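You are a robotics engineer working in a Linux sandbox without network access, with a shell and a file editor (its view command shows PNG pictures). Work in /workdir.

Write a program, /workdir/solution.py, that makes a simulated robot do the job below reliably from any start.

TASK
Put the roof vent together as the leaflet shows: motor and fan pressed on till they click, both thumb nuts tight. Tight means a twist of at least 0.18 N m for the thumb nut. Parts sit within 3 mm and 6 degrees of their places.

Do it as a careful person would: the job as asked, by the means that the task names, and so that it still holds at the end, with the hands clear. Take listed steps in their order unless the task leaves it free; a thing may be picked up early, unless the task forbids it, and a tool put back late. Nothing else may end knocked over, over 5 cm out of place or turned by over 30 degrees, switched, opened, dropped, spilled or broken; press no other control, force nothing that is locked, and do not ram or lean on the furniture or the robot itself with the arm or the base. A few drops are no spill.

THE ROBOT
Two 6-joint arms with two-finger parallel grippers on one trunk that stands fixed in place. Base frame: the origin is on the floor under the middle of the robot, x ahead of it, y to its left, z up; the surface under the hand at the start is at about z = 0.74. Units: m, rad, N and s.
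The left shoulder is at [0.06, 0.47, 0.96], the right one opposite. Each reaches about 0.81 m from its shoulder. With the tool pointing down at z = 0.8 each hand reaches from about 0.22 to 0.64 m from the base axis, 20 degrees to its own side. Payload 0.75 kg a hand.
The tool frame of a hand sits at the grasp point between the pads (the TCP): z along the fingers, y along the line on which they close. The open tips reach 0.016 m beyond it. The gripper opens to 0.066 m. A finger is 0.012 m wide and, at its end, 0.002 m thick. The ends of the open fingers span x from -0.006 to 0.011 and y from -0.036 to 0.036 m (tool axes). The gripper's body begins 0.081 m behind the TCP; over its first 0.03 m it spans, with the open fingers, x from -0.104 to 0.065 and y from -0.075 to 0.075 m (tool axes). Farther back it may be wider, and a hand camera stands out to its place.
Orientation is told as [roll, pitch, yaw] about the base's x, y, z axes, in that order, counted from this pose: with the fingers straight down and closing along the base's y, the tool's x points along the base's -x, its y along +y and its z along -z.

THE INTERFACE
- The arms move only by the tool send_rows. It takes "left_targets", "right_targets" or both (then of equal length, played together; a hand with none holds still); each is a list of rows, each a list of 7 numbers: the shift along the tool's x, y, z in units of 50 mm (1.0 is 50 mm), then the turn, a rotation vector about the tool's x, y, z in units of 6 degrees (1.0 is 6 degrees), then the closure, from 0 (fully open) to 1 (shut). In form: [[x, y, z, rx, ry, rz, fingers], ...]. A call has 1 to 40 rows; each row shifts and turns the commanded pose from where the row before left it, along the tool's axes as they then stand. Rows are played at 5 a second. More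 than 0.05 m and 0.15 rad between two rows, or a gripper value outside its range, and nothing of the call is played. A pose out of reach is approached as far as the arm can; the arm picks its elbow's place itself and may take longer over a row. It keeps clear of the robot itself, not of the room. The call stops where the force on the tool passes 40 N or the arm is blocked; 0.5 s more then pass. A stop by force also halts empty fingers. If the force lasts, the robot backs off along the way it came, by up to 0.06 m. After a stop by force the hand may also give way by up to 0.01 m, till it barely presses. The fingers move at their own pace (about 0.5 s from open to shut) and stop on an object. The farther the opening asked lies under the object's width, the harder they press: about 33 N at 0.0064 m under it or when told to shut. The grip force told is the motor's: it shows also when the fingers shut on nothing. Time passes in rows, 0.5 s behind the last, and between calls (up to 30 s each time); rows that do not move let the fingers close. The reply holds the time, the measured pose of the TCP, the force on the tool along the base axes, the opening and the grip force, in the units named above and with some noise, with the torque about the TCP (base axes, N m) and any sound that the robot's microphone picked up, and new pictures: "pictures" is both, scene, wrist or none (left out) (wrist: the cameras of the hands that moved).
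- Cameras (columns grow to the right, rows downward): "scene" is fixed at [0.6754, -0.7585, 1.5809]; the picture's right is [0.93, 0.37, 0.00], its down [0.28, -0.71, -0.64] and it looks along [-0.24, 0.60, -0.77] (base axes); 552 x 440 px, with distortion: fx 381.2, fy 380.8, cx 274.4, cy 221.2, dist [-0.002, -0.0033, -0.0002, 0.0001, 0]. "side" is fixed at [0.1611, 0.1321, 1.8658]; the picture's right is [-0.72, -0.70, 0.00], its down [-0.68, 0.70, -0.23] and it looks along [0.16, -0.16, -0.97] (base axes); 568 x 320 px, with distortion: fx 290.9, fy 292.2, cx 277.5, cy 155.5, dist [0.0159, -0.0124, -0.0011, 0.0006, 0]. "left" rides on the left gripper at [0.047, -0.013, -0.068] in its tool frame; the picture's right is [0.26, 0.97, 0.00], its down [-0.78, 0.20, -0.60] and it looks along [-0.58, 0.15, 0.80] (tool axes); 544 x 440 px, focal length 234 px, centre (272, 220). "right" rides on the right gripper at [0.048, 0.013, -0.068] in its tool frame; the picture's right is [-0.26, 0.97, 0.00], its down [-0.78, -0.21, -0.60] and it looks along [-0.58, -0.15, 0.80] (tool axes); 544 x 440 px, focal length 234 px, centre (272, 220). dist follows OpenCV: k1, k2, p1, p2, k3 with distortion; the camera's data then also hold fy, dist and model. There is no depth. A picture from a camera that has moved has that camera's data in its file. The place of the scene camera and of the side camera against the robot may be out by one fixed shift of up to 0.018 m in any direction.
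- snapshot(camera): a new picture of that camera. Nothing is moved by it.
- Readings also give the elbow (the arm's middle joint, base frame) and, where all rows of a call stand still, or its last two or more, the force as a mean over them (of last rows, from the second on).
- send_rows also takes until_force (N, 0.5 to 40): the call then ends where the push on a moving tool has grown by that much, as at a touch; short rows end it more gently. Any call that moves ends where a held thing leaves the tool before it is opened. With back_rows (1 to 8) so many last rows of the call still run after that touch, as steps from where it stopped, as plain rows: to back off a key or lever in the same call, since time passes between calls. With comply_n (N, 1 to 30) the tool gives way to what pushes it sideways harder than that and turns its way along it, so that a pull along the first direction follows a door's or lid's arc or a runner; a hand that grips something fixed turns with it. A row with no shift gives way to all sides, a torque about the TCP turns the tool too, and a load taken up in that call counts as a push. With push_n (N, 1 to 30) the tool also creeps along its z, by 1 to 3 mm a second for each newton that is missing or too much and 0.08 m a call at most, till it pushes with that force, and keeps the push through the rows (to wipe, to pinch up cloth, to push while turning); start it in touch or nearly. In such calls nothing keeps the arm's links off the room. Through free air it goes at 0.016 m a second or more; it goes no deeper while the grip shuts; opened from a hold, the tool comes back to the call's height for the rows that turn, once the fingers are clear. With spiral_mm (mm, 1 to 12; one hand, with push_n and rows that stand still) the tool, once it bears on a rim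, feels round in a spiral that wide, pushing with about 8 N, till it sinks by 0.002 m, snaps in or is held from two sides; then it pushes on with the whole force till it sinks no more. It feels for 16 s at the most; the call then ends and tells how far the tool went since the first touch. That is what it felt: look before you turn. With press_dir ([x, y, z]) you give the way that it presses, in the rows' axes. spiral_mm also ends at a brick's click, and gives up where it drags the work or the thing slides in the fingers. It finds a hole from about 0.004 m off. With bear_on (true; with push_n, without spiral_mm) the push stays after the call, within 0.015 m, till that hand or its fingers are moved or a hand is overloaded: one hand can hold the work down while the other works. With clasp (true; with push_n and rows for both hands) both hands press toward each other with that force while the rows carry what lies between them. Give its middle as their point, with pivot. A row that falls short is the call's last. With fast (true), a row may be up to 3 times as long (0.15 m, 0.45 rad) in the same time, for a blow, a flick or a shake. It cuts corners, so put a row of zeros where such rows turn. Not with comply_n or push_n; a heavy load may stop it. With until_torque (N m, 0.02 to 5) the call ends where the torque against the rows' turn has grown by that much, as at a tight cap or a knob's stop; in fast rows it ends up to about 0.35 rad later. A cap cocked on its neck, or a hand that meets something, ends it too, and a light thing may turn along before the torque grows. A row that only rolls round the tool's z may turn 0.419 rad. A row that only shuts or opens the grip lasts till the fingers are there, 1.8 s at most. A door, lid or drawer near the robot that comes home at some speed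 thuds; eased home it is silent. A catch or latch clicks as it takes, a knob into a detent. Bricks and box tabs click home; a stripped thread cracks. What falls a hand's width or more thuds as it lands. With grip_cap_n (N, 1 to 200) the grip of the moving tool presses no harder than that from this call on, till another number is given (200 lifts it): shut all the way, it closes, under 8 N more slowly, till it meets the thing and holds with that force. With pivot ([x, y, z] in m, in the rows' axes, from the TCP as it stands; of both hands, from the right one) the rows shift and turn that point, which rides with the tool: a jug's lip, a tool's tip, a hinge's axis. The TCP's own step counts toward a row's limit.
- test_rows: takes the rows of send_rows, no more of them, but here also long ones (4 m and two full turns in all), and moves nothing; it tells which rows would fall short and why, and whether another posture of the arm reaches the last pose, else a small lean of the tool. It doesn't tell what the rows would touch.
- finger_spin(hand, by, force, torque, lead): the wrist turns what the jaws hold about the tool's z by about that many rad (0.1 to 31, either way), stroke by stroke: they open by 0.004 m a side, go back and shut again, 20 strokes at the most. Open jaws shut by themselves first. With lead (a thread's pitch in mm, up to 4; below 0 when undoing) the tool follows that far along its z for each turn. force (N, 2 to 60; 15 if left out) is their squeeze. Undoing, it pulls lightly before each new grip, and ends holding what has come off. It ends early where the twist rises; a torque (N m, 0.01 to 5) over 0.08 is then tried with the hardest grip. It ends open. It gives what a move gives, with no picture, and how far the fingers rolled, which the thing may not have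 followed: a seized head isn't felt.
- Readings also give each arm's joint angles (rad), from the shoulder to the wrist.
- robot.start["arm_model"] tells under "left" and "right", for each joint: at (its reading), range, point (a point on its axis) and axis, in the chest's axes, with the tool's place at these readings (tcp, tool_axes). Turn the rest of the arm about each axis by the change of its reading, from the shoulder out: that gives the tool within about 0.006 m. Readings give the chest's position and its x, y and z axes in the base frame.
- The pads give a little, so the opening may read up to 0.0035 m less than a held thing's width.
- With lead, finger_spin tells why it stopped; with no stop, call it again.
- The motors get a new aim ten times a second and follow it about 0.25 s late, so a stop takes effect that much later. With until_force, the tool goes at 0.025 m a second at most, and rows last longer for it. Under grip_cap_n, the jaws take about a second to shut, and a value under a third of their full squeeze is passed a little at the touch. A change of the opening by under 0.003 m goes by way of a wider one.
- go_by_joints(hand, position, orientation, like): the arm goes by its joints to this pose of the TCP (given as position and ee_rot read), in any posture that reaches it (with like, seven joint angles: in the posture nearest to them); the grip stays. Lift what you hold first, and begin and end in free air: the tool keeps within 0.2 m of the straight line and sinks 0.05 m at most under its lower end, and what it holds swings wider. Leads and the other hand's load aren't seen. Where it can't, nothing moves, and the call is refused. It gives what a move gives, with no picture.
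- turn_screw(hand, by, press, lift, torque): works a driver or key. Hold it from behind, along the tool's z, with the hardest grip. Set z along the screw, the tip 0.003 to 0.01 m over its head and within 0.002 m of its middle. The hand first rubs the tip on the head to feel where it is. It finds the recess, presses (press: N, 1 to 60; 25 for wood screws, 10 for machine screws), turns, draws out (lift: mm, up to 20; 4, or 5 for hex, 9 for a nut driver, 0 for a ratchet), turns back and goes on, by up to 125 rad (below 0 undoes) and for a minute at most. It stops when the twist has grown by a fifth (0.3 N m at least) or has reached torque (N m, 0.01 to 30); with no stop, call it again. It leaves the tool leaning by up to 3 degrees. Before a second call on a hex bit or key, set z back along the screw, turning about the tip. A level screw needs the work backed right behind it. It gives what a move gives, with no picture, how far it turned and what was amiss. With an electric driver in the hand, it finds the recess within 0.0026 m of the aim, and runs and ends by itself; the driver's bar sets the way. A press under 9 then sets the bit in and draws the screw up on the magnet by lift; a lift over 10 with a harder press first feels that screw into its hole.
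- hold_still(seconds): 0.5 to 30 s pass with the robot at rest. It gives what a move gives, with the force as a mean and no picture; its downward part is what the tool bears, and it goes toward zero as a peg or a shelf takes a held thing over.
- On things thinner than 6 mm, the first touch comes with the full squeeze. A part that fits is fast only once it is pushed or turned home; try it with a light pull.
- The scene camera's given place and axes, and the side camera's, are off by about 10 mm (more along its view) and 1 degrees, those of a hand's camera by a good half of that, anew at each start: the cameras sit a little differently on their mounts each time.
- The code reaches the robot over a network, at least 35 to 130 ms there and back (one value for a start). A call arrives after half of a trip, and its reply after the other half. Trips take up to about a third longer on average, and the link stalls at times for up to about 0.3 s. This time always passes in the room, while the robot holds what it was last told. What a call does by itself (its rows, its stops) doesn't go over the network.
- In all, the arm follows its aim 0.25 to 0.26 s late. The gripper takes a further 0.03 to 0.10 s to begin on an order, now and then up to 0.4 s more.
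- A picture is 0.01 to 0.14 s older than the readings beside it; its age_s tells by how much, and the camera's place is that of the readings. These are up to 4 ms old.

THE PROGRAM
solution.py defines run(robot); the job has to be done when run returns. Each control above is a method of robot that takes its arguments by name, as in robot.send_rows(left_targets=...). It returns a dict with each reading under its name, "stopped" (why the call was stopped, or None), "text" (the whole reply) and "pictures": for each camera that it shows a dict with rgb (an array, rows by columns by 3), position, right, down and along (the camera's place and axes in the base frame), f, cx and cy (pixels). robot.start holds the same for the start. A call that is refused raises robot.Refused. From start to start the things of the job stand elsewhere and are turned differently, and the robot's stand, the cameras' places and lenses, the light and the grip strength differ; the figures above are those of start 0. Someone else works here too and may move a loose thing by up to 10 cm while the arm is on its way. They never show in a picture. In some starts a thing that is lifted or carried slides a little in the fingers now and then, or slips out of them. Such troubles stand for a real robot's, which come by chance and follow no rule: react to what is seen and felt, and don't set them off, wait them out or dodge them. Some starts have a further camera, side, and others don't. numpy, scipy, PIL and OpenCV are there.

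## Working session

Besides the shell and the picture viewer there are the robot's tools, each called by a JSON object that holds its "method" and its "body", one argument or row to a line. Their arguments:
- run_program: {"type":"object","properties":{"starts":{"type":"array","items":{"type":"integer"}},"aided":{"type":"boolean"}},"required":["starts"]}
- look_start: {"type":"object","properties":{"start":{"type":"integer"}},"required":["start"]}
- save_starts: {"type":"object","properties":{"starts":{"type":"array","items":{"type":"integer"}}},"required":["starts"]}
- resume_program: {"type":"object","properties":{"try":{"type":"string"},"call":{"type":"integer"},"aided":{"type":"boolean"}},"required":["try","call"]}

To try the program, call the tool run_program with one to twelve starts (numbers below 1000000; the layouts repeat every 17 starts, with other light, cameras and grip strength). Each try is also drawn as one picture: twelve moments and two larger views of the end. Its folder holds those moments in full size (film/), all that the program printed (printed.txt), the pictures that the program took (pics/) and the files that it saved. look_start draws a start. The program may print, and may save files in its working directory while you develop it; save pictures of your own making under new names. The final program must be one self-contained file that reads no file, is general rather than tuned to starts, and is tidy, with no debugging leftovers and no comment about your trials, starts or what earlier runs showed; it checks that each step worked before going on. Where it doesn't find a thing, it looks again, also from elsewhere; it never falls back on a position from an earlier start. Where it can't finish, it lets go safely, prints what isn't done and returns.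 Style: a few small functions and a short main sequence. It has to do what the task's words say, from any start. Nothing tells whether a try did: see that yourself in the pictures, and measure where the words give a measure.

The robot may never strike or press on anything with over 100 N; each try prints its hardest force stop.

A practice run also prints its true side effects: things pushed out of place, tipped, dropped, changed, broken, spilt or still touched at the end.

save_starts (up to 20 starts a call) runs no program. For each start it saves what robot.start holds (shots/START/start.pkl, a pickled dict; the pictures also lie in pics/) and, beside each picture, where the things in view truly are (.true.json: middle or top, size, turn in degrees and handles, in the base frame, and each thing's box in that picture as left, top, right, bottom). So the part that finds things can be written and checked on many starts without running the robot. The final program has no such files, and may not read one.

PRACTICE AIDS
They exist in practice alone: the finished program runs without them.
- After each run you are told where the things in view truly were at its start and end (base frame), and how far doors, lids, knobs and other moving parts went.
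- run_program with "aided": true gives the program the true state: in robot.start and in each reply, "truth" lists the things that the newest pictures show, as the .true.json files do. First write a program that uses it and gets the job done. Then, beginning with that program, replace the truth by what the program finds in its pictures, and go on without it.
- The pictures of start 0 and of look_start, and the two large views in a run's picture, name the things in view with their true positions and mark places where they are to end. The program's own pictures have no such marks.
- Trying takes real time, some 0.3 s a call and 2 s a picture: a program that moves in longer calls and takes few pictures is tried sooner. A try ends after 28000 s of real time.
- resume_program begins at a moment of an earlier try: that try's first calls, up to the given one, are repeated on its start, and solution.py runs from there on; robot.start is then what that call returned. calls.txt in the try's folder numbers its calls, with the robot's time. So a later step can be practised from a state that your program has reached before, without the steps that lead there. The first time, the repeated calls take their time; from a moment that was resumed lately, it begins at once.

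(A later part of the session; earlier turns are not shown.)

```bash
cd /workdir; cat src/b_view.py src/c_arm.py
```

```text
# ---------------------------------------------------------------- seeing

# How well a pose suits a picture: as a mean over the edges in sight, and as their sum beyond chance.
Sighting = collections.namedtuple('Sighting', 'pose score evidence')
# The farthest that an outline is shifted over a picture, in pixels.
BORDER = 80


class View:
    """One picture of a hand camera, and the fitting of the belief to it."""

    def __init__(self, shot, camera, parts):
        self.camera, self.fingers, self.parts = camera, camera.parent.fingers, parts
        self.focus, self.centre = shot['f'], np.array([shot['cx'], shot['cy']]) - 0.5
        rgb = cv2.GaussianBlur(np.asarray(shot['rgb'], np.float32), (0, 0), 0.7) + 1
        self.size = np.array(rgb.shape[1::-1])
        greenness = rgb[..., 1] / np.sqrt(rgb[..., 0] * rgb[..., 2])
        green = (greenness > 1.18) & (rgb[..., 1] > rgb[..., 2]) & (rgb[..., 1] > 40)
        self.rgb = rgb * 90 / (np.median(rgb[green][:, 1]) if green.mean() > 0.01 else 90)
        self.table = np.median(self.rgb[green], axis=0) if green.mean() > 0.01 else np.array([66, 90, 66])
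        across, down = (cv2.Sobel(self.rgb, -1, *order) / 8 for order in ((1, 0), (0, 1)))
        slopes = np.array([np.minimum(norm(across * np.cos(a) + down * np.sin(a), axis=2), 12) / 12
                           for a in np.arange(8) * np.pi / 8], np.float32)
        self.slopes = np.array([np.pad(cv2.GaussianBlur(cv2.dilate(slope, np.ones((3, 3))), (0, 0), 1.2), BORDER)
                                for slope in slopes - 0.7 * np.roll(slopes, 4, axis=0)])

    def keep(self):
        """Makes the view last when the hand moves on, with the edges of the fingers and known parts taken out."""
        slopes = self.slopes[:, BORDER:-BORDER, BORDER:-BORDER]
        slopes[:, self.cover(self.fingers)] = 0
        for part in [part for part in self.parts if part.known]:
            _, pixels, normals = self.outline(part, part.pose())
            for (u, v), k in zip(np.int32(pixels + 0.5), self.bins(normals)):
                slopes[np.arange(k - 1, k + 2) % 8, v - 3:v + 4, u - 3:u + 4] = 0
        self.camera, self.fingers = types.SimpleNamespace(pose=self.camera.pose().copy), []
        return self

    @staticmethod
    def bins(normals):
        return np.int32(np.round(np.arctan2(normals[:, 1], normals[:, 0]) * 8 / np.pi)) % 8

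    def project(self, points):
        points = apply(inv(self.camera.pose()), points)
        return points[:, :2] / np.maximum(points[:, 2:], 0.005) * self.focus + self.centre

    def cover(self, frames):
        """The pixels that fingers or fan blades cover."""
        mask = np.zeros(self.size[::-1], np.uint8)
        for frame in frames:
            for plate in frame.plates():
                corners = self.project(apply(frame.pose(), plate))
                cv2.fillConvexPoly(mask, cv2.convexHull(np.int32(np.round(corners))), 1)
        return cv2.dilate(mask, np.ones((7, 7))) > 0

    def outline(self, thing, where):
        """The edge points that are in sight if the thing has that pose, their pixels and the edges' normals."""
        eye = self.camera.pose()[:3, 3]
        edges = thing.edges(apply(inv(where), eye))
        points = apply(where, edges[:, :3])
        pixels = self.project(points)
        along = self.project(points + edges[:, 3:] @ where[:3, :3].T * 1e-4) - pixels
        normals = np.c_[-along[:, 1], along[:, 0]] / (norm(along, axis=1)[:, None] + 1e-12)
        seen = ((pixels > 4) & (pixels < self.size - 5)).all(axis=1)
        if thing in self.parts:
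            others = [part for part in self.parts if part.known and part is not thing]
            seen[seen] = ~self.cover(self.fingers + others)[tuple(np.int32(pixels[seen, ::-1] + 0.5).T)]
            for part in [thing] + others:
                seen[seen] = ~part.hides(where if part is thing else part.pose(), points[seen], eye)
        return points[seen], pixels[seen], normals[seen]

    def match(self, thing, where, reach):
        """Where, up to reach pixels from that pose, the thing suits the picture best."""
        points, pixels, normals = self.outline(thing, where)
        if not len(points):
            return Sighting(where, 0, 0)
        scores = np.zeros((2 * reach + 1, 2 * reach + 1))
        for (u, v), k in zip(np.int32(pixels + 0.5) + BORDER - reach, self.bins(normals)):
            scores += self.slopes[k, v:v + 2 * reach + 1, u:u + 2 * reach + 1]
        shift = np.array(np.unravel_index(scores.argmax(), scores.shape)[::-1]) - reach
        axes = (np.eye(3) if thing in self.parts else where[:3, :3])[:, :2]
        rates = [(self.project(points + axis * MM) - pixels).mean(axis=0) for axis in axes.T]
        slide = axes @ np.linalg.lstsq(np.transpose(rates), shift, rcond=0.01)[0] * MM
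        return Sighting(pose(slide) @ where, scores.max() / (len(points) + 8), scores.max() - 0.3 * len(points))

    def find_fingers(self, reach):
        return {finger: self.match(finger, finger.pose(), reach).pose for finger in self.fingers}

    def search(self, part, where, reach, turn=np.pi):
        """Like match, but a part that is not round is also tried turned by up to that angle."""
        seen, turn = self.match(part, where, reach), min(turn, PERIOD.get(part.kind, 0) / 2)
        for limit, step, reach in ((turn * (turn > 10 * DEG), 3 * DEG, 14), (min(turn, 10 * DEG), DEG, 2)):
            tries = {angle: self.match(part, seen.pose @ pose(turn=(0, 0, angle)), reach if limit else 2)
                     for angle in np.linspace(-limit, limit, 1 + 2 * round(limit / step))}
            seen = tries[max(tries, key=lambda angle: tries[angle].evidence - 1.5 * abs(angle) / (limit + DEG))]
        return seen

    def search_hand(self, part):
        """Like search, for a part that may have slid or tilted between the fingers."""
        hand, kept = part.parent.pose(), self.search(part, part.pose(), 6, 10 * DEG)
        tries = [self.match(part, up(-slide) @ hand @ pose(PAD, (0, tilt, 0)) @ pose(-PAD) @ part.local, 10)
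                 for slide in np.arange(-3, 10, 3) * MM for tilt in np.arange(-9, 10, 3) * DEG]
        moved = self.search(part, max(tries, key=lambda seen: seen.score).pose, 2, 10 * DEG)
        return moved if moved.score > kept.score + 0.04 else kept

    def seek(self, pixels, normals, width):
        """How far the nearest strong edge lies from each pixel along its normal, and whether there is one."""
        steps = np.arange(-width - 1, width + 1.01, 0.5)
        grid = np.float32(pixels[:, None] + steps[:, None] * normals[:, None])
        profile = cv2.remap(self.rgb, grid, None, cv2.INTER_LINEAR, borderMode=cv2.BORDER_REPLICATE)
        slope = norm(profile[:, 2:] - profile[:, :-2], axis=2)
        before, middle, after, steps = slope[:, :-2], slope[:, 1:-1], slope[:, 2:], steps[2:-2]
        merit = np.sqrt(middle) * (middle >= before) * (middle > after) * np.exp(-(steps / width) ** 2)
        best = np.arange(len(pixels)), merit.argmax(axis=1)
        bend = np.minimum(before[best] - 2 * middle[best] + after[best], -1e-6)
        return steps[best[1]] + 0.25 * (before[best] - after[best]) / bend, (merit[best] > 0) & (middle[best] > 5)

    def pull(self, thing, width, seen=None):
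        """What the picture's edges, or else the pose it was seen in, ask of the belief about the thing."""
        points, pixels, normals = self.outline(thing, thing.pose() if seen is None else seen)
        if not len(points):
            return 0, 0
        if seen is None:
            gaps, found = self.seek(pixels, normals, width)
            weights = found / (1 + (gaps / max(width / 5, 0.35)) ** 2) / max(width / 2, 1) ** 2
        else:
            goals, points = pixels, apply(thing.pose() @ inv(seen), points)
            pixels = self.project(points)
            gaps, weights = ((goals - pixels) * normals).sum(1), np.full(len(points), 1 / width ** 2)
        camera = self.camera.pose()
        depth = apply(inv(camera), points)[:, 2:]
        lever = np.c_[normals * self.focus, -((pixels - self.centre) * normals).sum(1)] / depth @ camera[:3, :3].T
        rows = np.c_[lever, np.cross(points, lever)] @ (thing.motion() - self.camera.motion())
        return rows.T @ (rows * weights[:, None]), rows.T @ (weights * gaps)

    def fit(self, sightings):
        """Corrects the belief until the things, from the poses they were seen in, lie on the picture's edges."""
        belief, camera = self.camera.belief, self.camera.pose()
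        prior, total = inv(belief.cov), np.zeros(len(belief.cov))
        for k, width in enumerate((8, 8, 5, 4, 3, 2, 2, 1.5, 1.5)):
            moved = self.camera.pose() @ inv(camera)
            pulls = [self.pull(thing, width, moved @ seen if k < 2 else None) for thing, seen in sightings.items()]
            information = prior + sum(pull[0] for pull in pulls)
            step = np.linalg.solve(information, sum(pull[1] for pull in pulls) - prior @ total)
            belief.nudge(step)
            total += step
        cov = inv(information)
        belief.cov = (cov + cov.T) / 2

    def colours(self):
        red, green, blue = np.moveaxis(self.rgb / self.table, 2, 0)
        bluish = blue > 1.9 * red
        grey = ~bluish & ((green < 0.87 * np.sqrt(red * blue)) | (green < 0.4))
        return {'table': ~grey & ~bluish, 'blue': bluish, 'grey': grey & (green > 0.5),
                'white': grey & (green > 1.15), 'dark': grey & (green < 1.2)}

    def spots(self, part):
        """Places on the table whose colours would suit the part, the best first."""
        colour, z, inner, outer, beyond = part.looks
        x, y = np.meshgrid(np.arange(0.1, 0.9, 2 * MM), np.arange(-0.8, 0.8, 2 * MM))
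        pixels = self.project(np.c_[x.ravel(), y.ravel(), np.full(x.size, TABLE + z * MM)])
        pixels, free, colours = np.float32(pixels).reshape(*x.shape, 2), ~self.cover(self.fingers), self.colours()
        radii = np.hypot(*np.mgrid[-beyond - 10:beyond + 11:2, -beyond - 10:beyond + 11:2])
        shares = []
        for name, low, high in ((colour, inner, outer), ('table', beyond, beyond + 10)):
            ring = np.float32((radii >= low) & (radii <= high))
            plane = cv2.remap(np.float32(free * (colours[name] - 0.25)), pixels, None, cv2.INTER_LINEAR)
            shares.append(cv2.filter2D(plane, -1, ring / ring.sum(), borderType=cv2.BORDER_CONSTANT) / 0.75)
        score = cv2.GaussianBlur(np.maximum(shares[0], 0) * np.maximum(shares[1], 0), (0, 0), 1.5)
        peaks = (score > 0.2) & (score == cv2.dilate(score, np.ones((21, 21))))
        return np.c_[x[peaks], y[peaks], score[peaks]][np.argsort(-score[peaks])]


def mean_score(views, part, where):
    return np.mean([view.match(part, where, 1).score for view in views])


def hunt_on_side(views, part, xy):
    """The pose, on its side on the table near xy, that suits all views best."""
    tries = [view.match(part, view.match(part, on_table(xy, yaw) @ part.on_side, BORDER).pose, 4).pose
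             for view in views for yaw in np.arange(0, 360, 5) * DEG]
    return max(tries, key=lambda where: sum(view.match(part, where, 0).evidence for view in views))


def hunt(views, part, xy, ground):
    """The pose, at any tilt and at most as high as it can lie on the ground near xy, that suits all views best."""
    def rate(where):
        sunk = max(TABLE - 2 * MM - part.rims(where)[:, 2].min(), 0)
        return sum(view.match(part, where, 0).evidence for view in views) - sunk / MM * 5

    def turned(where, shift, turn):
        return pose(shift) @ where @ pose(middle, turn) @ pose(-middle)

    chance, middle = np.random.default_rng(0), np.array([0, 0, part.height / 2])
    squat, tries = part.radius > part.height, []
    for view in views * 200:
        tilt = min(chance.uniform(0, 45 if squat else 130), 90) * DEG
        where = pose(xy.tolist() + [0], (0, 0, chance.uniform(0, 360 * DEG))) @ pose(turn=(0, tilt, 0))
        where = where @ pose(turn=(0, 0, chance.uniform(0, 360 * DEG))) @ pose(-middle)
        where = up(TABLE + (ground - TABLE) * chance.random() ** 3 - part.rims(where)[:, 2].min()) @ where
        tries.append((view.match(part, where, BORDER), view.camera.pose()[:3, 3]))
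    poses = []
    for seen, eye in sorted(tries, key=lambda one: -one[0].evidence)[:30]:
        ray = eye - apply(seen.pose, middle)
        poses.append(max((pose(ray / ray[2] * rise) @ seen.pose for rise in np.arange(-30, 61, 6) * MM), key=rate))
    rated = [(rate(where), where) for where in poses]
    for spread in 0.8 ** np.arange(12):
        rated = sorted(rated, key=lambda one: -one[0])[:int(2 + 10 * spread)]
        for k, (merit, where) in enumerate(rated):
            for _ in range(14):
                size = spread * chance.random(6).round()
                other = turned(where, *np.split(chance.normal(0, size * np.repeat([3 * MM, 12 * DEG], 3)), 2))
                rated[k] = merit, where = max((merit, where), (rate(other), other), key=lambda one: one[0])
    best = max(rated, key=lambda one: one[0])[1]
    return max((best @ pose(turn=(0, 0, yaw)) for yaw in np.arange(0, PERIOD.get(part.kind, DEG), 2 * DEG)), key=rate)


# ---------------------------------------------------------------- moving

DOWN = np.diag([-1.0, 1, -1, 1])
WRIST, PAD = np.array([0, 0, -0.2]), np.array([3, 0, 11]) * MM
REACH, SAG, STIFFNESS = 0.582, 8 * MM, 240
# For each joint: the least step for which it is led through its slack, and half of that slack.
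SLACK = np.array([[0.025, np.inf, np.inf, np.inf, np.inf, 0.15], [0.2, 0, 0, 0, 0, 0.3]]) * DEG
# The hand as boxes in the tool frame: x from and to, half width, z from and to (mm). The first two open with it.
BOXES = np.array([[-8, 13, 10, -5, 17], [-25, 28, 30, -81, -5], [25, 72, 40, -111, -52], [-104, 65, 75, -200, -81]])
# Points all over the hand behind its fingertips.
HULL = np.vstack([list(itertools.product(np.linspace(x0, x1, 5), np.linspace(-1, 1, 5) * max(half, 50), ends))
                  for x0, x1, half, *ends in BOXES[1:]]) * MM


def clearance(points, opening):
    """The gap between the hand, opened so far, and these points in its frame."""
    (x, y, z), boxes = points.T, BOXES * MM + np.outer([1, 1, 0, 0], [0, 0, opening / 2, 0, 0])
    return min(norm(np.maximum([np.maximum(x0 - x, x - x1), abs(y) - half, np.maximum(z0 - z, z - z1)], 0),
                    axis=0).min(initial=1) for x0, x1, half, z0, z1 in boxes)


class Arm:
    """One arm with its hand and camera. Goals are true poses; the aim is what the robot was told."""

    def __init__(self, robot, side, belief):
        self.robot, self.side, self.sign = robot, side, 1 if side == 'left' else -1
        self.hand = Hand(belief, robot.start['arm_model'][side], np.array(robot.start['chest position']))
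        self.shoulder, self.sounds, self.idle = self.hand.mounting[:3, 3], [], []
        self.spin = np.sign(self.hand.axes[5] @ self.hand.tool[:3, 2])
        self.note(robot.start)
        shot = robot.start['pictures'][side]
        camera = pose(shot['position'], turn_of(np.transpose([shot['right'], shot['down'], shot['along']])))
        self.camera = Frame(belief, self.hand, inv(self.reading) @ camera, [5 * MM] * 3 + [0.6 * DEG] * 3)
        self.aim, self.closure, self.doubt, self.adrift = self.reading, 0.0, 1.0, False
        self.rest = self.tool(np.array([0.27, 0.48 * self.sign, 1.0]))

    def note(self, reply):
        """Takes over the readings of a reply."""
        hand, side = self.hand, self.side
        turn = Rotation.from_euler('xyz', reply[side + '_ee_rot']).as_rotvec()
        self.reply, self.reading = reply, pose(reply[side + '_position'], turn) @ DOWN
        self.push, self.twist = reply[side + '_force'][2], -self.reading[:3, 2] @ reply[side + '_ft_torque']
        self.sounds += re.findall('snap|click|pop|crack', str(reply.get('heard')))
        hand.joints = hand.solve(inv(hand.mounting) @ self.reading, np.delete(reply[side + '_joint angles'], 2))
        hand.opening = reply[side + '_grip_width']
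        hand.nudge(np.zeros(6))

    def snapshot(self):
        self.play([self.aim], pictures='wrist')
        return self.reply['pictures'][self.side]

    def heading(self, point):
        return np.arctan2(point[1] - self.shoulder[1], point[0] - self.shoulder[0])

    def tool(self, point, lean=0.0, swing=0.0, twist=0.0):
        """The tool at a point: leaning away from the shoulder, swung about the vertical, twisted about its axis."""
        return (pose(point, (0, 0, self.heading(point) + swing)) @ pose(turn=(0, -lean, 0))
                @ pose(turn=(0, 0, twist)) @ DOWN)

    def stretch(self, goal):
        """The share of the arm's reach that a pose takes."""
        return norm(apply(goal, WRIST) - self.hand.parent.pose()[:3, 3]) / REACH

    def within_reach(self, goal):
        """The pose, drawn level toward the shoulder as far as the arm's length demands."""
        arm = apply(goal, WRIST) - self.hand.parent.pose()[:3, 3]
        excess = 1 - np.sqrt((1.025 * REACH) ** 2 - arm[2] ** 2) / norm(arm[:2])
        return pose(-max(excess, 0) * arm * [1, 1, 0]) @ goal

    def joints_for(self, goal):
        """The joint readings at which the tool truly has that pose."""
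        hand = self.hand
        start = hand.joints + [0, 0, 0, 0, 0, self.spin * turn_of(inv(hand.pose()) @ goal)[2]]
        return wrapped(hand.solve(inv(hand.parent.pose()) @ goal, start) - hand.offsets).clip(-2.95, 2.95)

    def aimed_joints(self):
        return self.hand.solve(inv(self.hand.mounting) @ self.aim, self.hand.joints)

    def aim_at(self, joints):
        return self.hand.mounting @ self.hand.chain(joints)[0]

    def rows(self, aims):
        steps = [inv(before) @ after for before, after in zip([self.aim] + aims, aims)]
        return [np.r_[step[:3, 3] / 0.05, turn_of(step) / (6 * DEG), self.closure].tolist() for step in steps]

    def can_take(self, goal):
        """Whether the arm gets down to that pose with its wrist bent and clear of the robot's body."""
        joints = self.joints_for(pose((-8 * MM, 0, -5 * MM)) @ goal)
        if not 0.2 < joints[4] < 2.1 or abs(joints[3]) > 1.5 or abs(joints[5]) > 2.8:
            return False
        aims = [self.aim_at(self.joints_for(self.within_reach(up(0.15) @ goal))), self.aim_at(joints)]
        return 'body' not in self.robot.test_rows(**{self.side + '_targets': self.rows(aims)})['text']

    def play(self, aims, **options):
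        """Sends the rows that lead through these aims; tells whether they ran out without the torque growing."""
        for first in range(0, len(aims), 40):
            batch = aims[first:first + 40]
            self.note(self.robot.send_rows(**{self.side + '_targets': self.rows(batch)}, **options))
            self.aim, stopped = batch[-1], self.reply['stopped']
            if stopped or 'out of reach' in self.reply['text']:
                self.aim, self.adrift = self.reading, True
                if 'torque grew' not in str(stopped):
                    raise Trouble(stopped or 'a pose is out of reach')
                return False
        return True

    def way(self, goal):
        """The poses that the tool passes when it moves to the goal."""
        hand = self.hand
        turns = np.linspace(hand.joints, self.joints_for(self.within_reach(goal)), 30) + hand.offsets
        return [placed(hand.parent.pose() @ hand.chain(joints)[0], point)
                for joints, point in zip(turns, np.linspace(hand.pose()[:3, 3], goal[:3, 3], 30))]

    def move(self, goal, speed=0.2):
        """Goes along a straight line to the goal, with the tool turning as the joints would turn it."""
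        first, last = self.aimed_joints(), self.joints_for(self.within_reach(up(SAG) @ goal))
        begin, end = self.aim, self.aim_at(last)
        way, poses = (end - begin)[:3, 3], [self.aim_at(joints) for joints in np.linspace(first, last, 9)]
        turn = max(8 * norm(turn_of(inv(before) @ after)) for before, after in zip(poses, poses[1:]))
        turn = max(turn, np.abs(last - first)[[3, 5]].sum() / 1.5)
        count = int(max(norm(way) * 5 / speed, turn / 0.09)) + 1
        self.play([placed(self.aim_at(first + share * (last - first)), begin[:3, 3] + share * way)
                   for share in np.arange(1, count + 1) / count])

    def steer(self, goal, point, drop):
        """One short step down and toward the goal, with the joints led through their slack."""
        hand, here = self.hand, self.hand.pose()
        turn = turn_of(goal @ inv(here))
        turn[:2] *= 0.5 * (norm(turn[:2]) > 0.8 * DEG)
        at = apply(here, point)
        miss = np.clip(apply(goal, point) - at, -15 * MM, 15 * MM)
        wanted = np.r_[0.65 * miss[:2], -drop, 0.1 * np.clip(turn, -2.5 * DEG, 2.5 * DEG)]
        moves = np.diag([1, 1, 1, 0.1, 0.1, 0.1]) @ adjoint(pose(-at)) @ hand.twists()
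        step = np.linalg.solve(moves.T @ moves + 1.5e-4 * np.eye(6), moves.T @ wanted)
        lead = wrapped(self.aimed_joints() - hand.joints)
        lead = np.where((abs(step) > SLACK[0]) & (lead * np.sign(step) < SLACK[1]), SLACK[1] * np.sign(step), lead)
        self.play([self.aim_at(hand.joints + step + lead)])

    def aim_with(self, force):
        """The aim at which the soft joints make the tool exert that much more force."""
        tool, twists = self.hand.chain(self.hand.joints)
        return self.aim_at(self.aimed_joints() + twists.T @ np.r_[force, np.cross(tool[:3, 3], force)] / STIFFNESS)

    def relax(self):
        """Takes out the strain that friction holds in the joints, so that the hand only rests lightly downward."""
        self.play([self.aim_with(np.add(self.reply[self.side + '_force'], [0, 0, -1.5]))])

    def press(self, force):
        """Pushes straight down with that force and lets up."""
        aims = [self.aim_with([0, 0, -part]) for part in np.linspace(0, force, 9)]
        self.play(aims + aims[-1:] * 2)
        note('  pressed', force, self.reply[self.side + '_force'], self.reply[self.side + '_ft_torque'], (self.reading[:3, 3] / MM).round(1), self.sounds)  # DEV
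        self.play(aims[::-2])

    def wiggle(self, radius):
        """Leads the hand once round a level circle about its aim."""
        ring = circle(radius, 10)
        self.play([pose(point) @ self.aim for point in (*ring, ring[0], np.zeros(3))])

    def roll(self, angle, rate, **options):
        """Turns the hand about the line through the middle of its pads."""
        count = int(abs(angle) / rate) + 1
        return self.play([self.aim @ pose(PAD, (0, 0, angle * k / count)) @ pose(-PAD) for k in range(1, count + 1)],
                         **options)

    def jump(self, aim):
        """Goes by the joints, which also makes the aim known exactly."""
        like = np.insert(self.hand.joints, 2, 0).tolist() if self.adrift else None
        turn = Rotation.from_matrix((aim @ DOWN)[:3, :3]).as_euler('xyz').tolist()
        with contextlib.suppress(self.robot.Refused):
            self.note(self.robot.go_by_joints(hand=self.side, position=aim[:3, 3].tolist(), orientation=turn,
                                              **({'like': like} if like else {})))
            self.aim, self.adrift = aim, False

    def rise(self, height):
        """Goes straight up, at first in short steps that keep the hand from swerving."""
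        start = self.hand.pose()
        for _ in range(10):
            if self.hand.pose()[2, 3] < start[2, 3] + 0.018:
                self.steer(start, PAD, -5 * MM)
        self.move(up(height) @ start, 0.1)
        if self.adrift:
            self.jump(self.aim)

    def grip(self, opening):
        self.closure = float(np.clip(1 - opening / 0.066, 0, 1))
        self.play([self.aim] * 2)
```

```bash
cd /workdir; cat src/z_dev.py dev/full.py dev/inject.py dev/ed.py dev/inj.py; ls runs | tail -5
```

```text
# ---- development harness (not part of the final program)
import pickle, time, re
np.set_printoptions(suppress=True, linewidth=170)
LOG = []
final_run = run
NOTES = open('notes.txt', 'w')
def note(*a): print('#%d' % (len(LOG) - 1), *a, file=NOTES, flush=True)
class Logged:
    def __init__(s, robot): s._r = robot; s.start = robot.start; s.Refused = robot.Refused; s.keep('start', {}, robot.start); s.truth = robot.start.get('truth')
    def keep(s, name, kw, r):
        r = dict(r); r['pictures'] = {k: dict(p, rgb=cv2.imencode('.png', np.asarray(p['rgb']))[1]) for k, p in r.get('pictures', {}).items()}
        LOG.append((name, kw, r))
    def __getattr__(s, name):
        def call(**kw):
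            r = getattr(s._r, name)(**kw); s.keep(name, kw, r)
            if r.get('truth'): s.truth = r['truth']
            ex = [l for l in r['text'].split('\n') if l and not re.match(r'(left|right)[_ ](pos|ee|force|mean|ft|grip|finger|elbow|joint)|stops so far|chest|time|pic|truth|taken', l)]
            if ex: note(name, ' | '.join(ex)[:600])
            return r
        return call
def shot(view, things, tag):
    k = len(LOG) - 1; p = list(LOG[k][2]['pictures'].values())[0]; im = cv2.imdecode(p['rgb'], 1)[..., ::-1] if p['rgb'].ndim < 3 else p['rgb'][..., ::-1]
    im = cv2.resize(np.uint8(255 * (im / 255.) ** .7), None, fx=2, fy=2, interpolation=cv2.INTER_CUBIC)
    for t in things:
        for u, v in (view.outline(t, t.pose())[1] + .5) * 2 - .5: cv2.circle(im, (int(u * 16), int(v * 16)), 14, (0, 0, 255), -1, cv2.LINE_AA, 4)
    cv2.imwrite('o%03d_%s_%s.jpg' % (k, tag, things[0].kind), im)
def true_of(robot, name): return [(t['centre'], t['yaw'], t['tilt'], t['foot_top_z'][0]) for t in robot.truth or [] if t['name'].endswith(name)]
def run(robot):
    import traceback
    try: main(Logged(robot))
    except Exception: note(traceback.format_exc()); print(traceback.format_exc()[-300:])
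    finally: pickle.dump(LOG, open('log.pkl', 'wb'))

def save(job, name):
    fr = job.belief.frames; idx = lambda f: None if f is None else fr.index(f)
    st = dict(call=len(LOG) - 1, cov=job.belief.cov.copy(), frames=[dict({k: v for k, v in vars(f).items() if k not in ('belief', 'fingers', 'parent', 'fitted')}, parent=idx(f.parent), fitted=[idx(p) for p in getattr(f, 'fitted', [])]) for f in fr],
              arms=[{k: v for k, v in vars(a).items() if k in ('aim', 'closure', 'doubt', 'adrift', 'sounds', 'idle')} for a in job.arms], start=job.start0, site=getattr(job, 'site', None))
    pickle.dump(st, open('state_%s.pkl' % name, 'wb')); note('SAVED', name)
def load(robot, path):
    st = pickle.load(open(path, 'rb')); now = robot.start; robot.start = st['start']; job = new_job(robot); fr = job.belief.frames
    job.belief.cov = st['cov']; job.site = st['site']
    for f, d in zip(fr, st['frames']):
        for k, v in d.items():
            setattr(f, k, v)
        f.parent = None if d['parent'] is None else fr[d['parent']]; f.fitted = [fr[i] for i in d['fitted']]
    for a, d in zip(job.arms, st['arms']): vars(a).update(d); a.note(now)
    return job
def new_job(robot):
    job = Job(robot); job.start0 = robot.start; return job
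def build(job):
    for part in job.parts[1:]:
        if part not in job.base.fitted: job.attempt(job.fit, part); save(job, 'step%d' % len(job.base.fitted))
    for nut in job.parts[-2:]: job.attempt(job.tighten, nut)
    job.withdraw(); print('left', job.left_to_do())
def main(robot): final_run(robot)
_play = Arm.play
def play(self, aims, **o):
    n = getattr(self, 'drop_in', None)
    if n is not None and self.closure == 1 and 'pictures' not in o:
        if n < len(aims):
            self.drop_in = None; aims = aims[:n + 2]; aims = aims + aims[-1:] * (n + 5 - len(aims)); rows = self.rows(aims)[-40:]
            for r in rows[n:n + 2]: r[6] = 1 - (self.hand.opening + .008) / .066
            z = self.held.pose()[2, 3]
            self.note(self.robot.send_rows(**{self.side + '_targets': rows})); self.aim = aims[-1]
            note('INJECT', self.held.kind, 'from', round((z - TABLE) / MM), 'to', round((self.held.pose()[2, 3] - TABLE) / MM), 'opening', self.hand.opening)
            raise Trouble('injected')
        self.drop_in -= len(aims)
    return _play(self, aims, **o)
Arm.play = play
_lower = Job.lower
def lower(self, arm, part, *a):
    if part not in DROPPED and RNG.random() < (1 if part.kind == 'spacer' else .8 if part.kind == 'motor' else .45):
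        arm.drop_in, arm.held = RNG.integers(4, 26), part
    DROPPED.append(part)
    try: return _lower(self, arm, part, *a)
    finally: arm.drop_in = None
Job.lower = lower
DROPPED = []
def main(robot):
    global RNG
    job = new_job(robot); RNG = np.random.default_rng(int(abs(robot.start['left_position'][0]) * 1e4) + 2)
    job.get_ready(); missing = job.missing; gone = []
    job.missing = lambda: [p for p in missing() if p not in gone]
    for part in job.parts[1:]:
        if part.kind == 'fan' and job.parts[2] in gone or part.kind == 'dome' and any(p.kind == 'spacer' for p in gone) or part.kind == 'nut' and job.parts[6] not in job.base.fitted: continue
        try: job.attempt(job.fit, part); save(job, 'step%d' % job.parts.index(part))
        except (Trouble, robot.Refused) as e:
            note('FAILED', part.kind, e); gone.append(part); print('FAILED', part.kind)
    job.withdraw(); print(job.left_to_do())
A,B,C,D='src/a_model.py','src/b_view.py','src/c_arm.py','src/d_job.py'
def rep(f,a,b,n=1):
    s=open(f).read(); assert s.count(a)>=1,(f,a); assert n==0 or s.count(a)==n,(a,s.count(a)); open(f,'w').write(s.replace(a,b))
def between(f,a,b,new):
    s=open(f).read(); i=s.index(a); j=s.index(b,i) if b else len(s); open(f,'w').write(s[:i]+new+s[j:])
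import sys,re,glob,pickle,numpy as np
pre=sys.argv[1]
for f in sorted(glob.glob('runs/%s_*/notes.txt'%pre),key=lambda f:int(re.findall(r'start(\d+)',f)[0])):
    run=f.split('/')[1]; L=pickle.load(open('runs/%s/log.pkl'%run,'rb')); lines=open(f).read().split('\n')
    for i,l in enumerate(lines):
        if 'INJECT' in l or 'TROUBLE' in l and 'left the tool' in l:
            k=int(l.split()[0][1:]); kind=l.split()[2 if 'INJECT' in l else 3]; ev=[]
            before=[t for j in range(k,0,-1) for t in L[j][2].get('truth') or [] if t['name'].endswith(kind) and t['centre'][2]>.77 and j<k][:1]
            tr=None
            for j in range(k+1,min(k+25,len(L))):
                T=L[j][2].get('truth') or []; b=[t for t in T if 'base' in t['name']]; c=[t for t in T if t['name'].endswith(kind)]
                if c and b and L[j][2].get('pictures'):
                    tr=(c,b[0]); break
            for m in lines[i+1:]:
                w=m.split()
                if len(w)<2: continue
                if w[1] in('SAVED','FAILED','INJECT'): ev.append('OK' if w[1]=='SAVED' else w[1]); break
                if w[1]=='found': ev.append('f')
                if w[1]=='hunted': ev.append('h'+re.findall(r'\] \[([\d.]+), ',m)[0][1:])
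                if w[1]=='seat?': ev.append('s'+w[2][1:])
                if w[1]=='located': ev.append('L')
                if w[1]=='SHIFT': ev.append('S')
                if w[1]=='TROUBLE' and 'injected' not in m: ev.append('!'+('lost' if 'not where' in m else 'noway' if 'no way' in m else '_'.join(w[-3:])))
            s=''
            if tr: s=' '.join('r%d z%d t%d'%(np.hypot(*np.subtract(t['centre'],tr[1]['centre'])[:2])*1e3,t['centre'][2]*1e3-740,t['tilt']) for t in tr[0])
            print(run[9:],k,kind,' '.join(l.split()[4:7:2]) if 'INJECT' in l else 'REAL','|',s,'|',' '.join(ev[:9]),ev[-1] if len(ev)>9 else '')
039_start12
039_start13
039_start14
039_start15
039_start16
```

```bash
cd /workdir; grep -h -B0 "seat?" runs/038_*/notes.txt runs/039_*/notes.txt | wc -l; for f in runs/038_*/notes.txt runs/039_*/notes.txt; do grep -H "seat?" $f | cut -c1-200; done
```

```text
127
runs/039_start104/notes.txt:#607   seat? 0.69 [([0.635, -0.077, 0.76], 35.0, 0, 0.74), ([0.355, -0.092, 0.81], -34.0, 0, 0.79)]
runs/039_start109/notes.txt:#621   seat? 0.52 [([-1.03, -0.047, 0.01], -18.0, 90, -0.003), ([0.291, 0.238, 0.76], -7.0, 0, 0.74)]
runs/039_start109/notes.txt:#623   seat? 0.49 [([-1.03, -0.047, 0.01], -18.0, 90, -0.003), ([0.291, 0.238, 0.76], -7.0, 0, 0.74)]
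runs/039_start109/notes.txt:#625   seat? 0.49 [([-1.03, -0.047, 0.01], -18.0, 90, -0.003), ([0.291, 0.238, 0.76], -7.0, 0, 0.74)]
runs/039_start109/notes.txt:#852   seat? 0.51 [([-1.03, -0.047, 0.01], -18.0, 90, -0.003), ([0.291, 0.238, 0.76], -7.0, 0, 0.74)]
runs/039_start109/notes.txt:#854   seat? 0.44 [([-1.03, -0.047, 0.01], -18.0, 90, -0.003), ([0.291, 0.238, 0.76], -7.0, 0, 0.74)]
runs/039_start109/notes.txt:#856   seat? 0.51 [([-1.03, -0.047, 0.01], -18.0, 90, -0.003), ([0.291, 0.238, 0.76], -7.0, 0, 0.74)]
runs/039_start109/notes.txt:#1084   seat? 0.45 [([-1.03, -0.047, 0.01], -18.0, 90, -0.003), ([0.291, 0.238, 0.76], -7.0, 0, 0.74)]
runs/039_start109/notes.txt:#1086   seat? 0.44 [([-1.03, -0.047, 0.01], -18.0, 90, -0.003), ([0.291, 0.238, 0.76], -7.0, 0, 0.74)]
runs/039_start109/notes.txt:#1088   seat? 0.54 [([-1.03, -0.047, 0.01], -18.0, 90, -0.003), ([0.291, 0.238, 0.76], -7.0, 0, 0.74)]
runs/039_start109/notes.txt:#1318   seat? 0.48 [([-1.03, -0.047, 0.01], -18.0, 90, -0.003), ([0.291, 0.238, 0.76], -7.0, 0, 0.74)]
runs/039_start109/notes.txt:#1320   seat? 0.46 [([-1.03, -0.047, 0.01], -18.0, 90, -0.003), ([0.291, 0.238, 0.76], -7.0, 0, 0.74)]
runs/039_start109/notes.txt:#1322   seat? 0.51 [([-1.03, -0.047, 0.01], -18.0, 90, -0.003), ([0.291, 0.238, 0.76], -7.0, 0, 0.74)]
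runs/039_start113/notes.txt:#710   seat? 0.46 [([0.318, 0.066, 0.775], 26.0, 74, 0.745)]
runs/039_start113/notes.txt:#712   seat? 0.56 [([0.318, 0.066, 0.775], 26.0, 74, 0.745)]
runs/039_start113/notes.txt:#714   seat? 0.55 [([0.318, 0.066, 0.775], 26.0, 74, 0.745)]
runs/039_start113/notes.txt:#1256   seat? 0.48 [([0.318, 0.066, 0.775], 26.0, 74, 0.745)]
runs/039_start113/notes.txt:#1258   seat? 0.53 [([0.318, 0.066, 0.775], 26.0, 74, 0.745)]
runs/039_start113/notes.txt:#1260   seat? 0.57 [([0.318, 0.066, 0.775], 26.0, 74, 0.745)]
runs/039_start113/notes.txt:#1803   seat? 0.45 [([0.318, 0.066, 0.775], 26.0, 74, 0.745)]
runs/039_start113/notes.txt:#1805   seat? 0.53 [([0.318, 0.066, 0.775], 26.0, 74, 0.745)]
runs/039_start113/notes.txt:#1807   seat? 0.59 [([0.318, 0.066, 0.775], 26.0, 74, 0.745)]
runs/039_start113/notes.txt:#2362   seat? 0.44 [([0.318, 0.066, 0.775], 26.0, 74, 0.745)]
runs/039_start113/notes.txt:#2364   seat? 0.54 [([0.318, 0.066, 0.775], 26.0, 74, 0.745)]
runs/039_start113/notes.txt:#2366   seat? 0.56 [([0.318, 0.066, 0.775], 26.0, 74, 0.745)]
runs/039_start113/notes.txt:#2920   seat? 0.48 [([0.318, 0.066, 0.775], 26.0, 74, 0.745)]
runs/039_start113/notes.txt:#2922   seat? 0.52 [([0.318, 0.066, 0.775], 26.0, 74, 0.745)]
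runs/039_start113/notes.txt:#2924   seat? 0.59 [([0.318, 0.066, 0.775], 26.0, 74, 0.745)]
runs/039_start114/notes.txt:#865   seat? 0.49 [([0.189, 0.297, 0.01], 58.0, 90, -0.003), ([0.358, -0.268, 0.76], -129.0, 0, 0.74)]
runs/039_start114/notes.txt:#867   seat? 0.52 [([0.189, 0.297, 0.01], 58.0, 90, -0.003), ([0.358, -0.268, 0.76], -129.0, 0, 0.74)]
runs/039_start114/notes.txt:#869   seat? 0.49 [([0.189, 0.297, 0.01], 58.0, 90, -0.003), ([0.358, -0.268, 0.76], -129.0, 0, 0.74)]
runs/039_start119/notes.txt:#1210   seat? 0.46 [([0.335, 0.071, 0.81], 48.0, 0, 0.79), ([0.322, -0.153, 0.75], -174.0, 90, 0.737)]
runs/039_start119/notes.txt:#1212   seat? 0.46 [([0.335, 0.071, 0.81], 48.0, 0, 0.79), ([0.322, -0.153, 0.75], -174.0, 90, 0.737)]
runs/039_start119/notes.txt:#1214   seat? 0.5 [([0.335, 0.071, 0.81], 48.0, 0, 0.79), ([0.322, -0.153, 0.75], -174.0, 90, 0.737)]
runs/039_start13/notes.txt:#537   seat? 0.63 [([0.378, 0.17, 0.757], 63.0, 158, 0.721)]
runs/039_start13/notes.txt:#600   seat? 0.42 [([0.301, 0.034, 0.758], -42.0, 90, 0.733)]
runs/039_start13/notes.txt:#602   seat? 0.39 [([0.301, 0.034, 0.758], -42.0, 90, 0.733)]
runs/039_start13/notes.txt:#604   seat? 0.47 [([0.301, 0.034, 0.758], -42.0, 90, 0.733)]
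runs/039_start13/notes.txt:#3122   seat? 0.69 [([0.29, -0.062, 0.81], 171.0, 0, 0.79), ([0.361, 0.085, 0.81], 25.0, 0, 0.79)]
runs/039_start13/notes.txt:#3260   seat? 0.32 [([-0.018, -0.162, 0.06], 112.0, 74, 0.04), ([0.35, 0.184, 0.747], 9.0, 0, 0.74)]
runs/039_start13/notes.txt:#3262   seat? 0.23 [([-0.018, -0.162, 0.06], 112.0, 74, 0.04), ([0.35, 0.184, 0.747], 9.0, 0, 0.74)]
runs/039_start13/notes.txt:#3264   seat? 0.32 [([-0.018, -0.162, 0.06], 112.0, 74, 0.04), ([0.35, 0.184, 0.747], 9.0, 0, 0.74)]
runs/039_start14/notes.txt:#2621   seat? 0.69 [([0.336, 0.072, 0.81], -119.0, 0, 0.79), ([0.361, -0.09, 0.81], 114.0, 0, 0.79)]
runs/039_start15/notes.txt:#575   seat? 0.44 [([0.354, 0.2, 0.75], 9.0, 90, 0.737), ([0.293, -0.215, 0.76], -123.0, 0, 0.74)]
runs/039_start15/notes.txt:#577   seat? 0.52 [([0.354, 0.2, 0.75], 9.0, 90, 0.737), ([0.293, -0.215, 0.76], -123.0, 0, 0.74)]
runs/039_start15/notes.txt:#579   seat? 0.49 [([0.354, 0.2, 0.75], 9.0, 90, 0.737), ([0.293, -0.215, 0.76], -123.0, 0, 0.74)]
runs/039_start15/notes.txt:#1228   seat? 0.48 [([0.37, 0.094, 0.81], -95.0, 0, 0.79), ([0.412, -0.158, 0.75], -165.0, 90, 0.737)]
runs/039_start15/notes.txt:#1230   seat? 0.45 [([0.37, 0.094, 0.81], -95.0, 0, 0.79), ([0.412, -0.158, 0.75], -165.0, 90, 0.737)]
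runs/039_start15/notes.txt:#1232   seat? 0.52 [([0.37, 0.094, 0.81], -95.0, 0, 0.79), ([0.412, -0.158, 0.75], -165.0, 90, 0.737)]
runs/039_start15/notes.txt:#2269   seat? 0.23 [([0.369, 0.094, 0.848], -159.0, 0, 0.841), ([0.384, -0.095, 0.752], 145.0, 157, 0.738)]
runs/039_start15/notes.txt:#2271   seat? 0.26 [([0.369, 0.094, 0.848], -159.0, 0, 0.841), ([0.384, -0.095, 0.752], 145.0, 157, 0.738)]
runs/039_start15/notes.txt:#2273   seat? 0.23 [([0.369, 0.094, 0.848], -159.0, 0, 0.841), ([0.384, -0.095, 0.752], 145.0, 157, 0.738)]
runs/039_start15/notes.txt:#2349   seat? 0 [([0.369, 0.094, 0.848], -159.0, 0, 0.841), ([0.384, -0.095, 0.752], 145.0, 157, 0.738)]
runs/039_start15/notes.txt:#2351   seat? 0.3 [([0.369, 0.094, 0.848], -159.0, 0, 0.841), ([0.384, -0.095, 0.752], 145.0, 157, 0.738)]
runs/039_start15/notes.txt:#2353   seat? 0.24 [([0.369, 0.094, 0.848], -159.0, 0, 0.841), ([0.384, -0.095, 0.752], 145.0, 157, 0.738)]
runs/039_start15/notes.txt:#2428   seat? 0.23 [([0.369, 0.094, 0.848], -159.0, 0, 0.841), ([0.384, -0.095, 0.752], 145.0, 157, 0.738)]
runs/039_start15/notes.txt:#2430   seat? 0.27 [([0.369, 0.094, 0.848], -159.0, 0, 0.841), ([0.384, -0.095, 0.752], 145.0, 157, 0.738)]
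runs/039_start15/notes.txt:#2432   seat? 0.24 [([0.369, 0.094, 0.848], -159.0, 0, 0.841), ([0.384, -0.095, 0.752], 145.0, 157, 0.738)]
runs/039_start15/notes.txt:#2507   seat? 0 [([0.369, 0.094, 0.848], -159.0, 0, 0.841), ([0.384, -0.095, 0.752], 145.0, 157, 0.738)]
runs/039_start15/notes.txt:#2509   seat? 0.26 [([0.369, 0.094, 0.848], -159.0, 0, 0.841), ([0.384, -0.095, 0.752], 145.0, 157, 0.738)]
runs/039_start15/notes.txt:#2511   seat? 0.24 [([0.369, 0.094, 0.848], -159.0, 0, 0.841), ([0.384, -0.095, 0.752], 145.0, 157, 0.738)]
runs/039_start15/notes.txt:#2586   seat? 0 [([0.369, 0.094, 0.848], -159.0, 0, 0.841), ([0.384, -0.095, 0.752], 145.0, 157, 0.738)]
runs/039_start15/notes.txt:#2588   seat? 0.25 [([0.369, 0.094, 0.848], -159.0, 0, 0.841), ([0.384, -0.095, 0.752], 145.0, 157, 0.738)]
runs/039_start15/notes.txt:#2590   seat? 0.26 [([0.369, 0.094, 0.848], -159.0, 0, 0.841), ([0.384, -0.095, 0.752], 145.0, 157, 0.738)]
```

```bash
cd /workdir; awk '/^#4112 /,/^#4300 /' runs/039_start113/notes.txt | cut -c1-260 | head -40; echo ------; awk '/^#1055 /,/^#1300 /' runs/039_start115/notes.txt | cut -c1-260 | head -40
```

```text
#4112 INJECT spacer from 144 to 142 opening 0.0
#4112 TROUBLE fit spacer injected
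#4123   calibrate 0.72 170 -> 0.72
#4123   calibrate 0.38 23 -> 0.33
#4125   calibrate 0.72 227 -> 0.72
#4125   calibrate 0.72 226 -> 0.72
#4127   calibrate 0.69 211 -> 0.69
#4127   hunted spacer [ 0.279 -0.051] [ 0.314 -0.047  0.756] [0.02 0.85 0.52] [0.5, 0.5, 0.36] [([0.287, -0.045, 0.81], 102.0, 0, 0.79), ([0.375, 0.093, 0.81], -59.0, 0, 0.79)]
#4130   sight spacer 0.49 [ 8.2 -1.3  9.4] [-0.  0. -0.]
#4133   sight spacer 0.42 [-1.   3.6  2.4] [-0.  0. -0.]
#4158   spots [[0.34, -0.26], [0.86, 0.2], [0.35, 0.14], [0.51, -0.65], [0.55, -0.65], [0.26, 0.18], [0.61, -0.65], [0.52, 0.62], [0.72, -0.76], [0.27, 0.39], [0.26, 0.26], [0.43, -0.65], [0.75, 0.63], [0.26, -0.34], [0.73, 0.19], [0.26, 0.31], [0.25, -0.6], [
#4165   hunted spacer [ 0.34  -0.262] [ 0.339 -0.264  0.741] [-0.26 -0.05  0.96] [0.56, 0.56, 0.42] [([0.287, -0.045, 0.81], 102.0, 0, 0.79), ([0.375, 0.093, 0.81], -59.0, 0, 0.79)]
#4168   sight spacer 0.48 [-4.3  5.5 -1.9] [-0. -0.  0.]
#4175   hunted spacer [0.86  0.196] [0.841 0.186 0.743] [0.53 0.06 0.85] [0.53, 0.53, 0.45] [([0.287, -0.045, 0.81], 102.0, 0, 0.79), ([0.375, 0.093, 0.81], -59.0, 0, 0.79)]
#4178   sight spacer 0.41 [-28.9 -10.5   1.3] [-0. -0.  0.]
#4185   hunted spacer [0.352 0.138] [0.314 0.133 0.75 ] [-1.   -0.03 -0.06] [0.41, 0.41, 0.34] [([0.287, -0.045, 0.81], 102.0, 0, 0.79), ([0.375, 0.093, 0.81], -59.0, 0, 0.79)]
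#4185 TROUBLE fit spacer the spacer is not where it was
#4191   hunted spacer [0.841 0.186] [0.834 0.191 0.769] [0.5  0.13 0.85] [0.49, 0.49, 0.33] [([0.287, -0.045, 0.81], 102.0, 0, 0.79), ([0.375, 0.093, 0.81], -59.0, 0, 0.79)]
#4194   sight spacer 0.54 [-15.1 -53.8  26.5] [ 0.  0. -0.]
#4197   sight spacer 0.53 [24.9  5.4  0.6] [ 0.  0. -0.]
#4197   located spacer [0.845 0.182 0.789] [0.41 0.03 0.91]
#4198 test_rows every row is in reach
#4199 test_rows every row is in reach
#4200 test_rows every row is in reach
#4201 test_rows every row is in reach
#4202 test_rows every row is in reach
#4203 test_rows every row is in reach
#4204 test_rows every row is in reach
#4205 test_rows every row is in reach
#4206 test_rows every row is in reach
#4207 test_rows every row is in reach
#4208 test_rows every row is in reach
#4209 test_rows every row is in reach
#4210 test_rows every row is in reach
#4211 test_rows every row is in reach
#4212 test_rows every row is in reach
#4213 test_rows every row is in reach
#4214 test_rows every row is in reach
#4215 test_rows every row is in reach
#4216 test_rows every row is in reach
------
#1055 INJECT spacer from 135 to 131 opening 0.0
#1055 TROUBLE fit spacer injected
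#1065   calibrate 0.64 276 -> 0.64
#1065   calibrate 0.64 275 -> 0.64
#1067   calibrate 0.63 305 -> 0.63
#1067   calibrate 0.63 304 -> 0.63
#1069   calibrate 0.65 159 -> 0.66
#1069   calibrate 0.66 154 -> 0.66
#1069   hunted spacer [0.355 0.093] [0.309 0.082 0.771] [ 0.65 -0.59  0.48] [0.55, 0.55, 0.38] [([0.317, -0.063, 0.81], 163.0, 0, 0.79), ([0.363, 0.095, 0.81], 27.0, 0, 0.79)]
#1072   sight spacer 0.53 [ 1.2 -0.6  1.4] [-0.  0. -0.]
#1075   sight spacer 0.56 [-5.3 -1.  -0.5] [-0.  0.  0.]
#1075   located spacer [0.304 0.077 0.773] [ 0.71 -0.57  0.41]
#1076 test_rows every row is in reach
#1077 test_rows every row is in reach
#1078 test_rows every row is in reach
#1079 test_rows every row is in reach
#1080 test_rows every row is in reach
#1081 test_rows every row is in reach
#1082 test_rows every row is in reach
#1083 test_rows every row is in reach
#1084 test_rows every row is in reach
#1085 test_rows every row is in reach
#1086 test_rows every row is in reach
#1087 test_rows every row is in reach
#1088 test_rows every row is in reach
#1089 test_rows every row is in reach
#1090 test_rows every row is in reach
#1091 test_rows every row is in reach
#1092 test_rows every row is in reach
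#1093 test_rows every row is in reach
#1094 test_rows every row is in reach
#1095 test_rows every row is in reach
#1096 test_rows every row is in reach
#1097 test_rows every row is in reach
#1098 test_rows every row is in reach
#1099 test_rows every row is in reach
#1100 test_rows every row is in reach
#1101 test_rows every row is in reach
#1102 test_rows every row is in reach
#1103 test_rows every row is in reach
```

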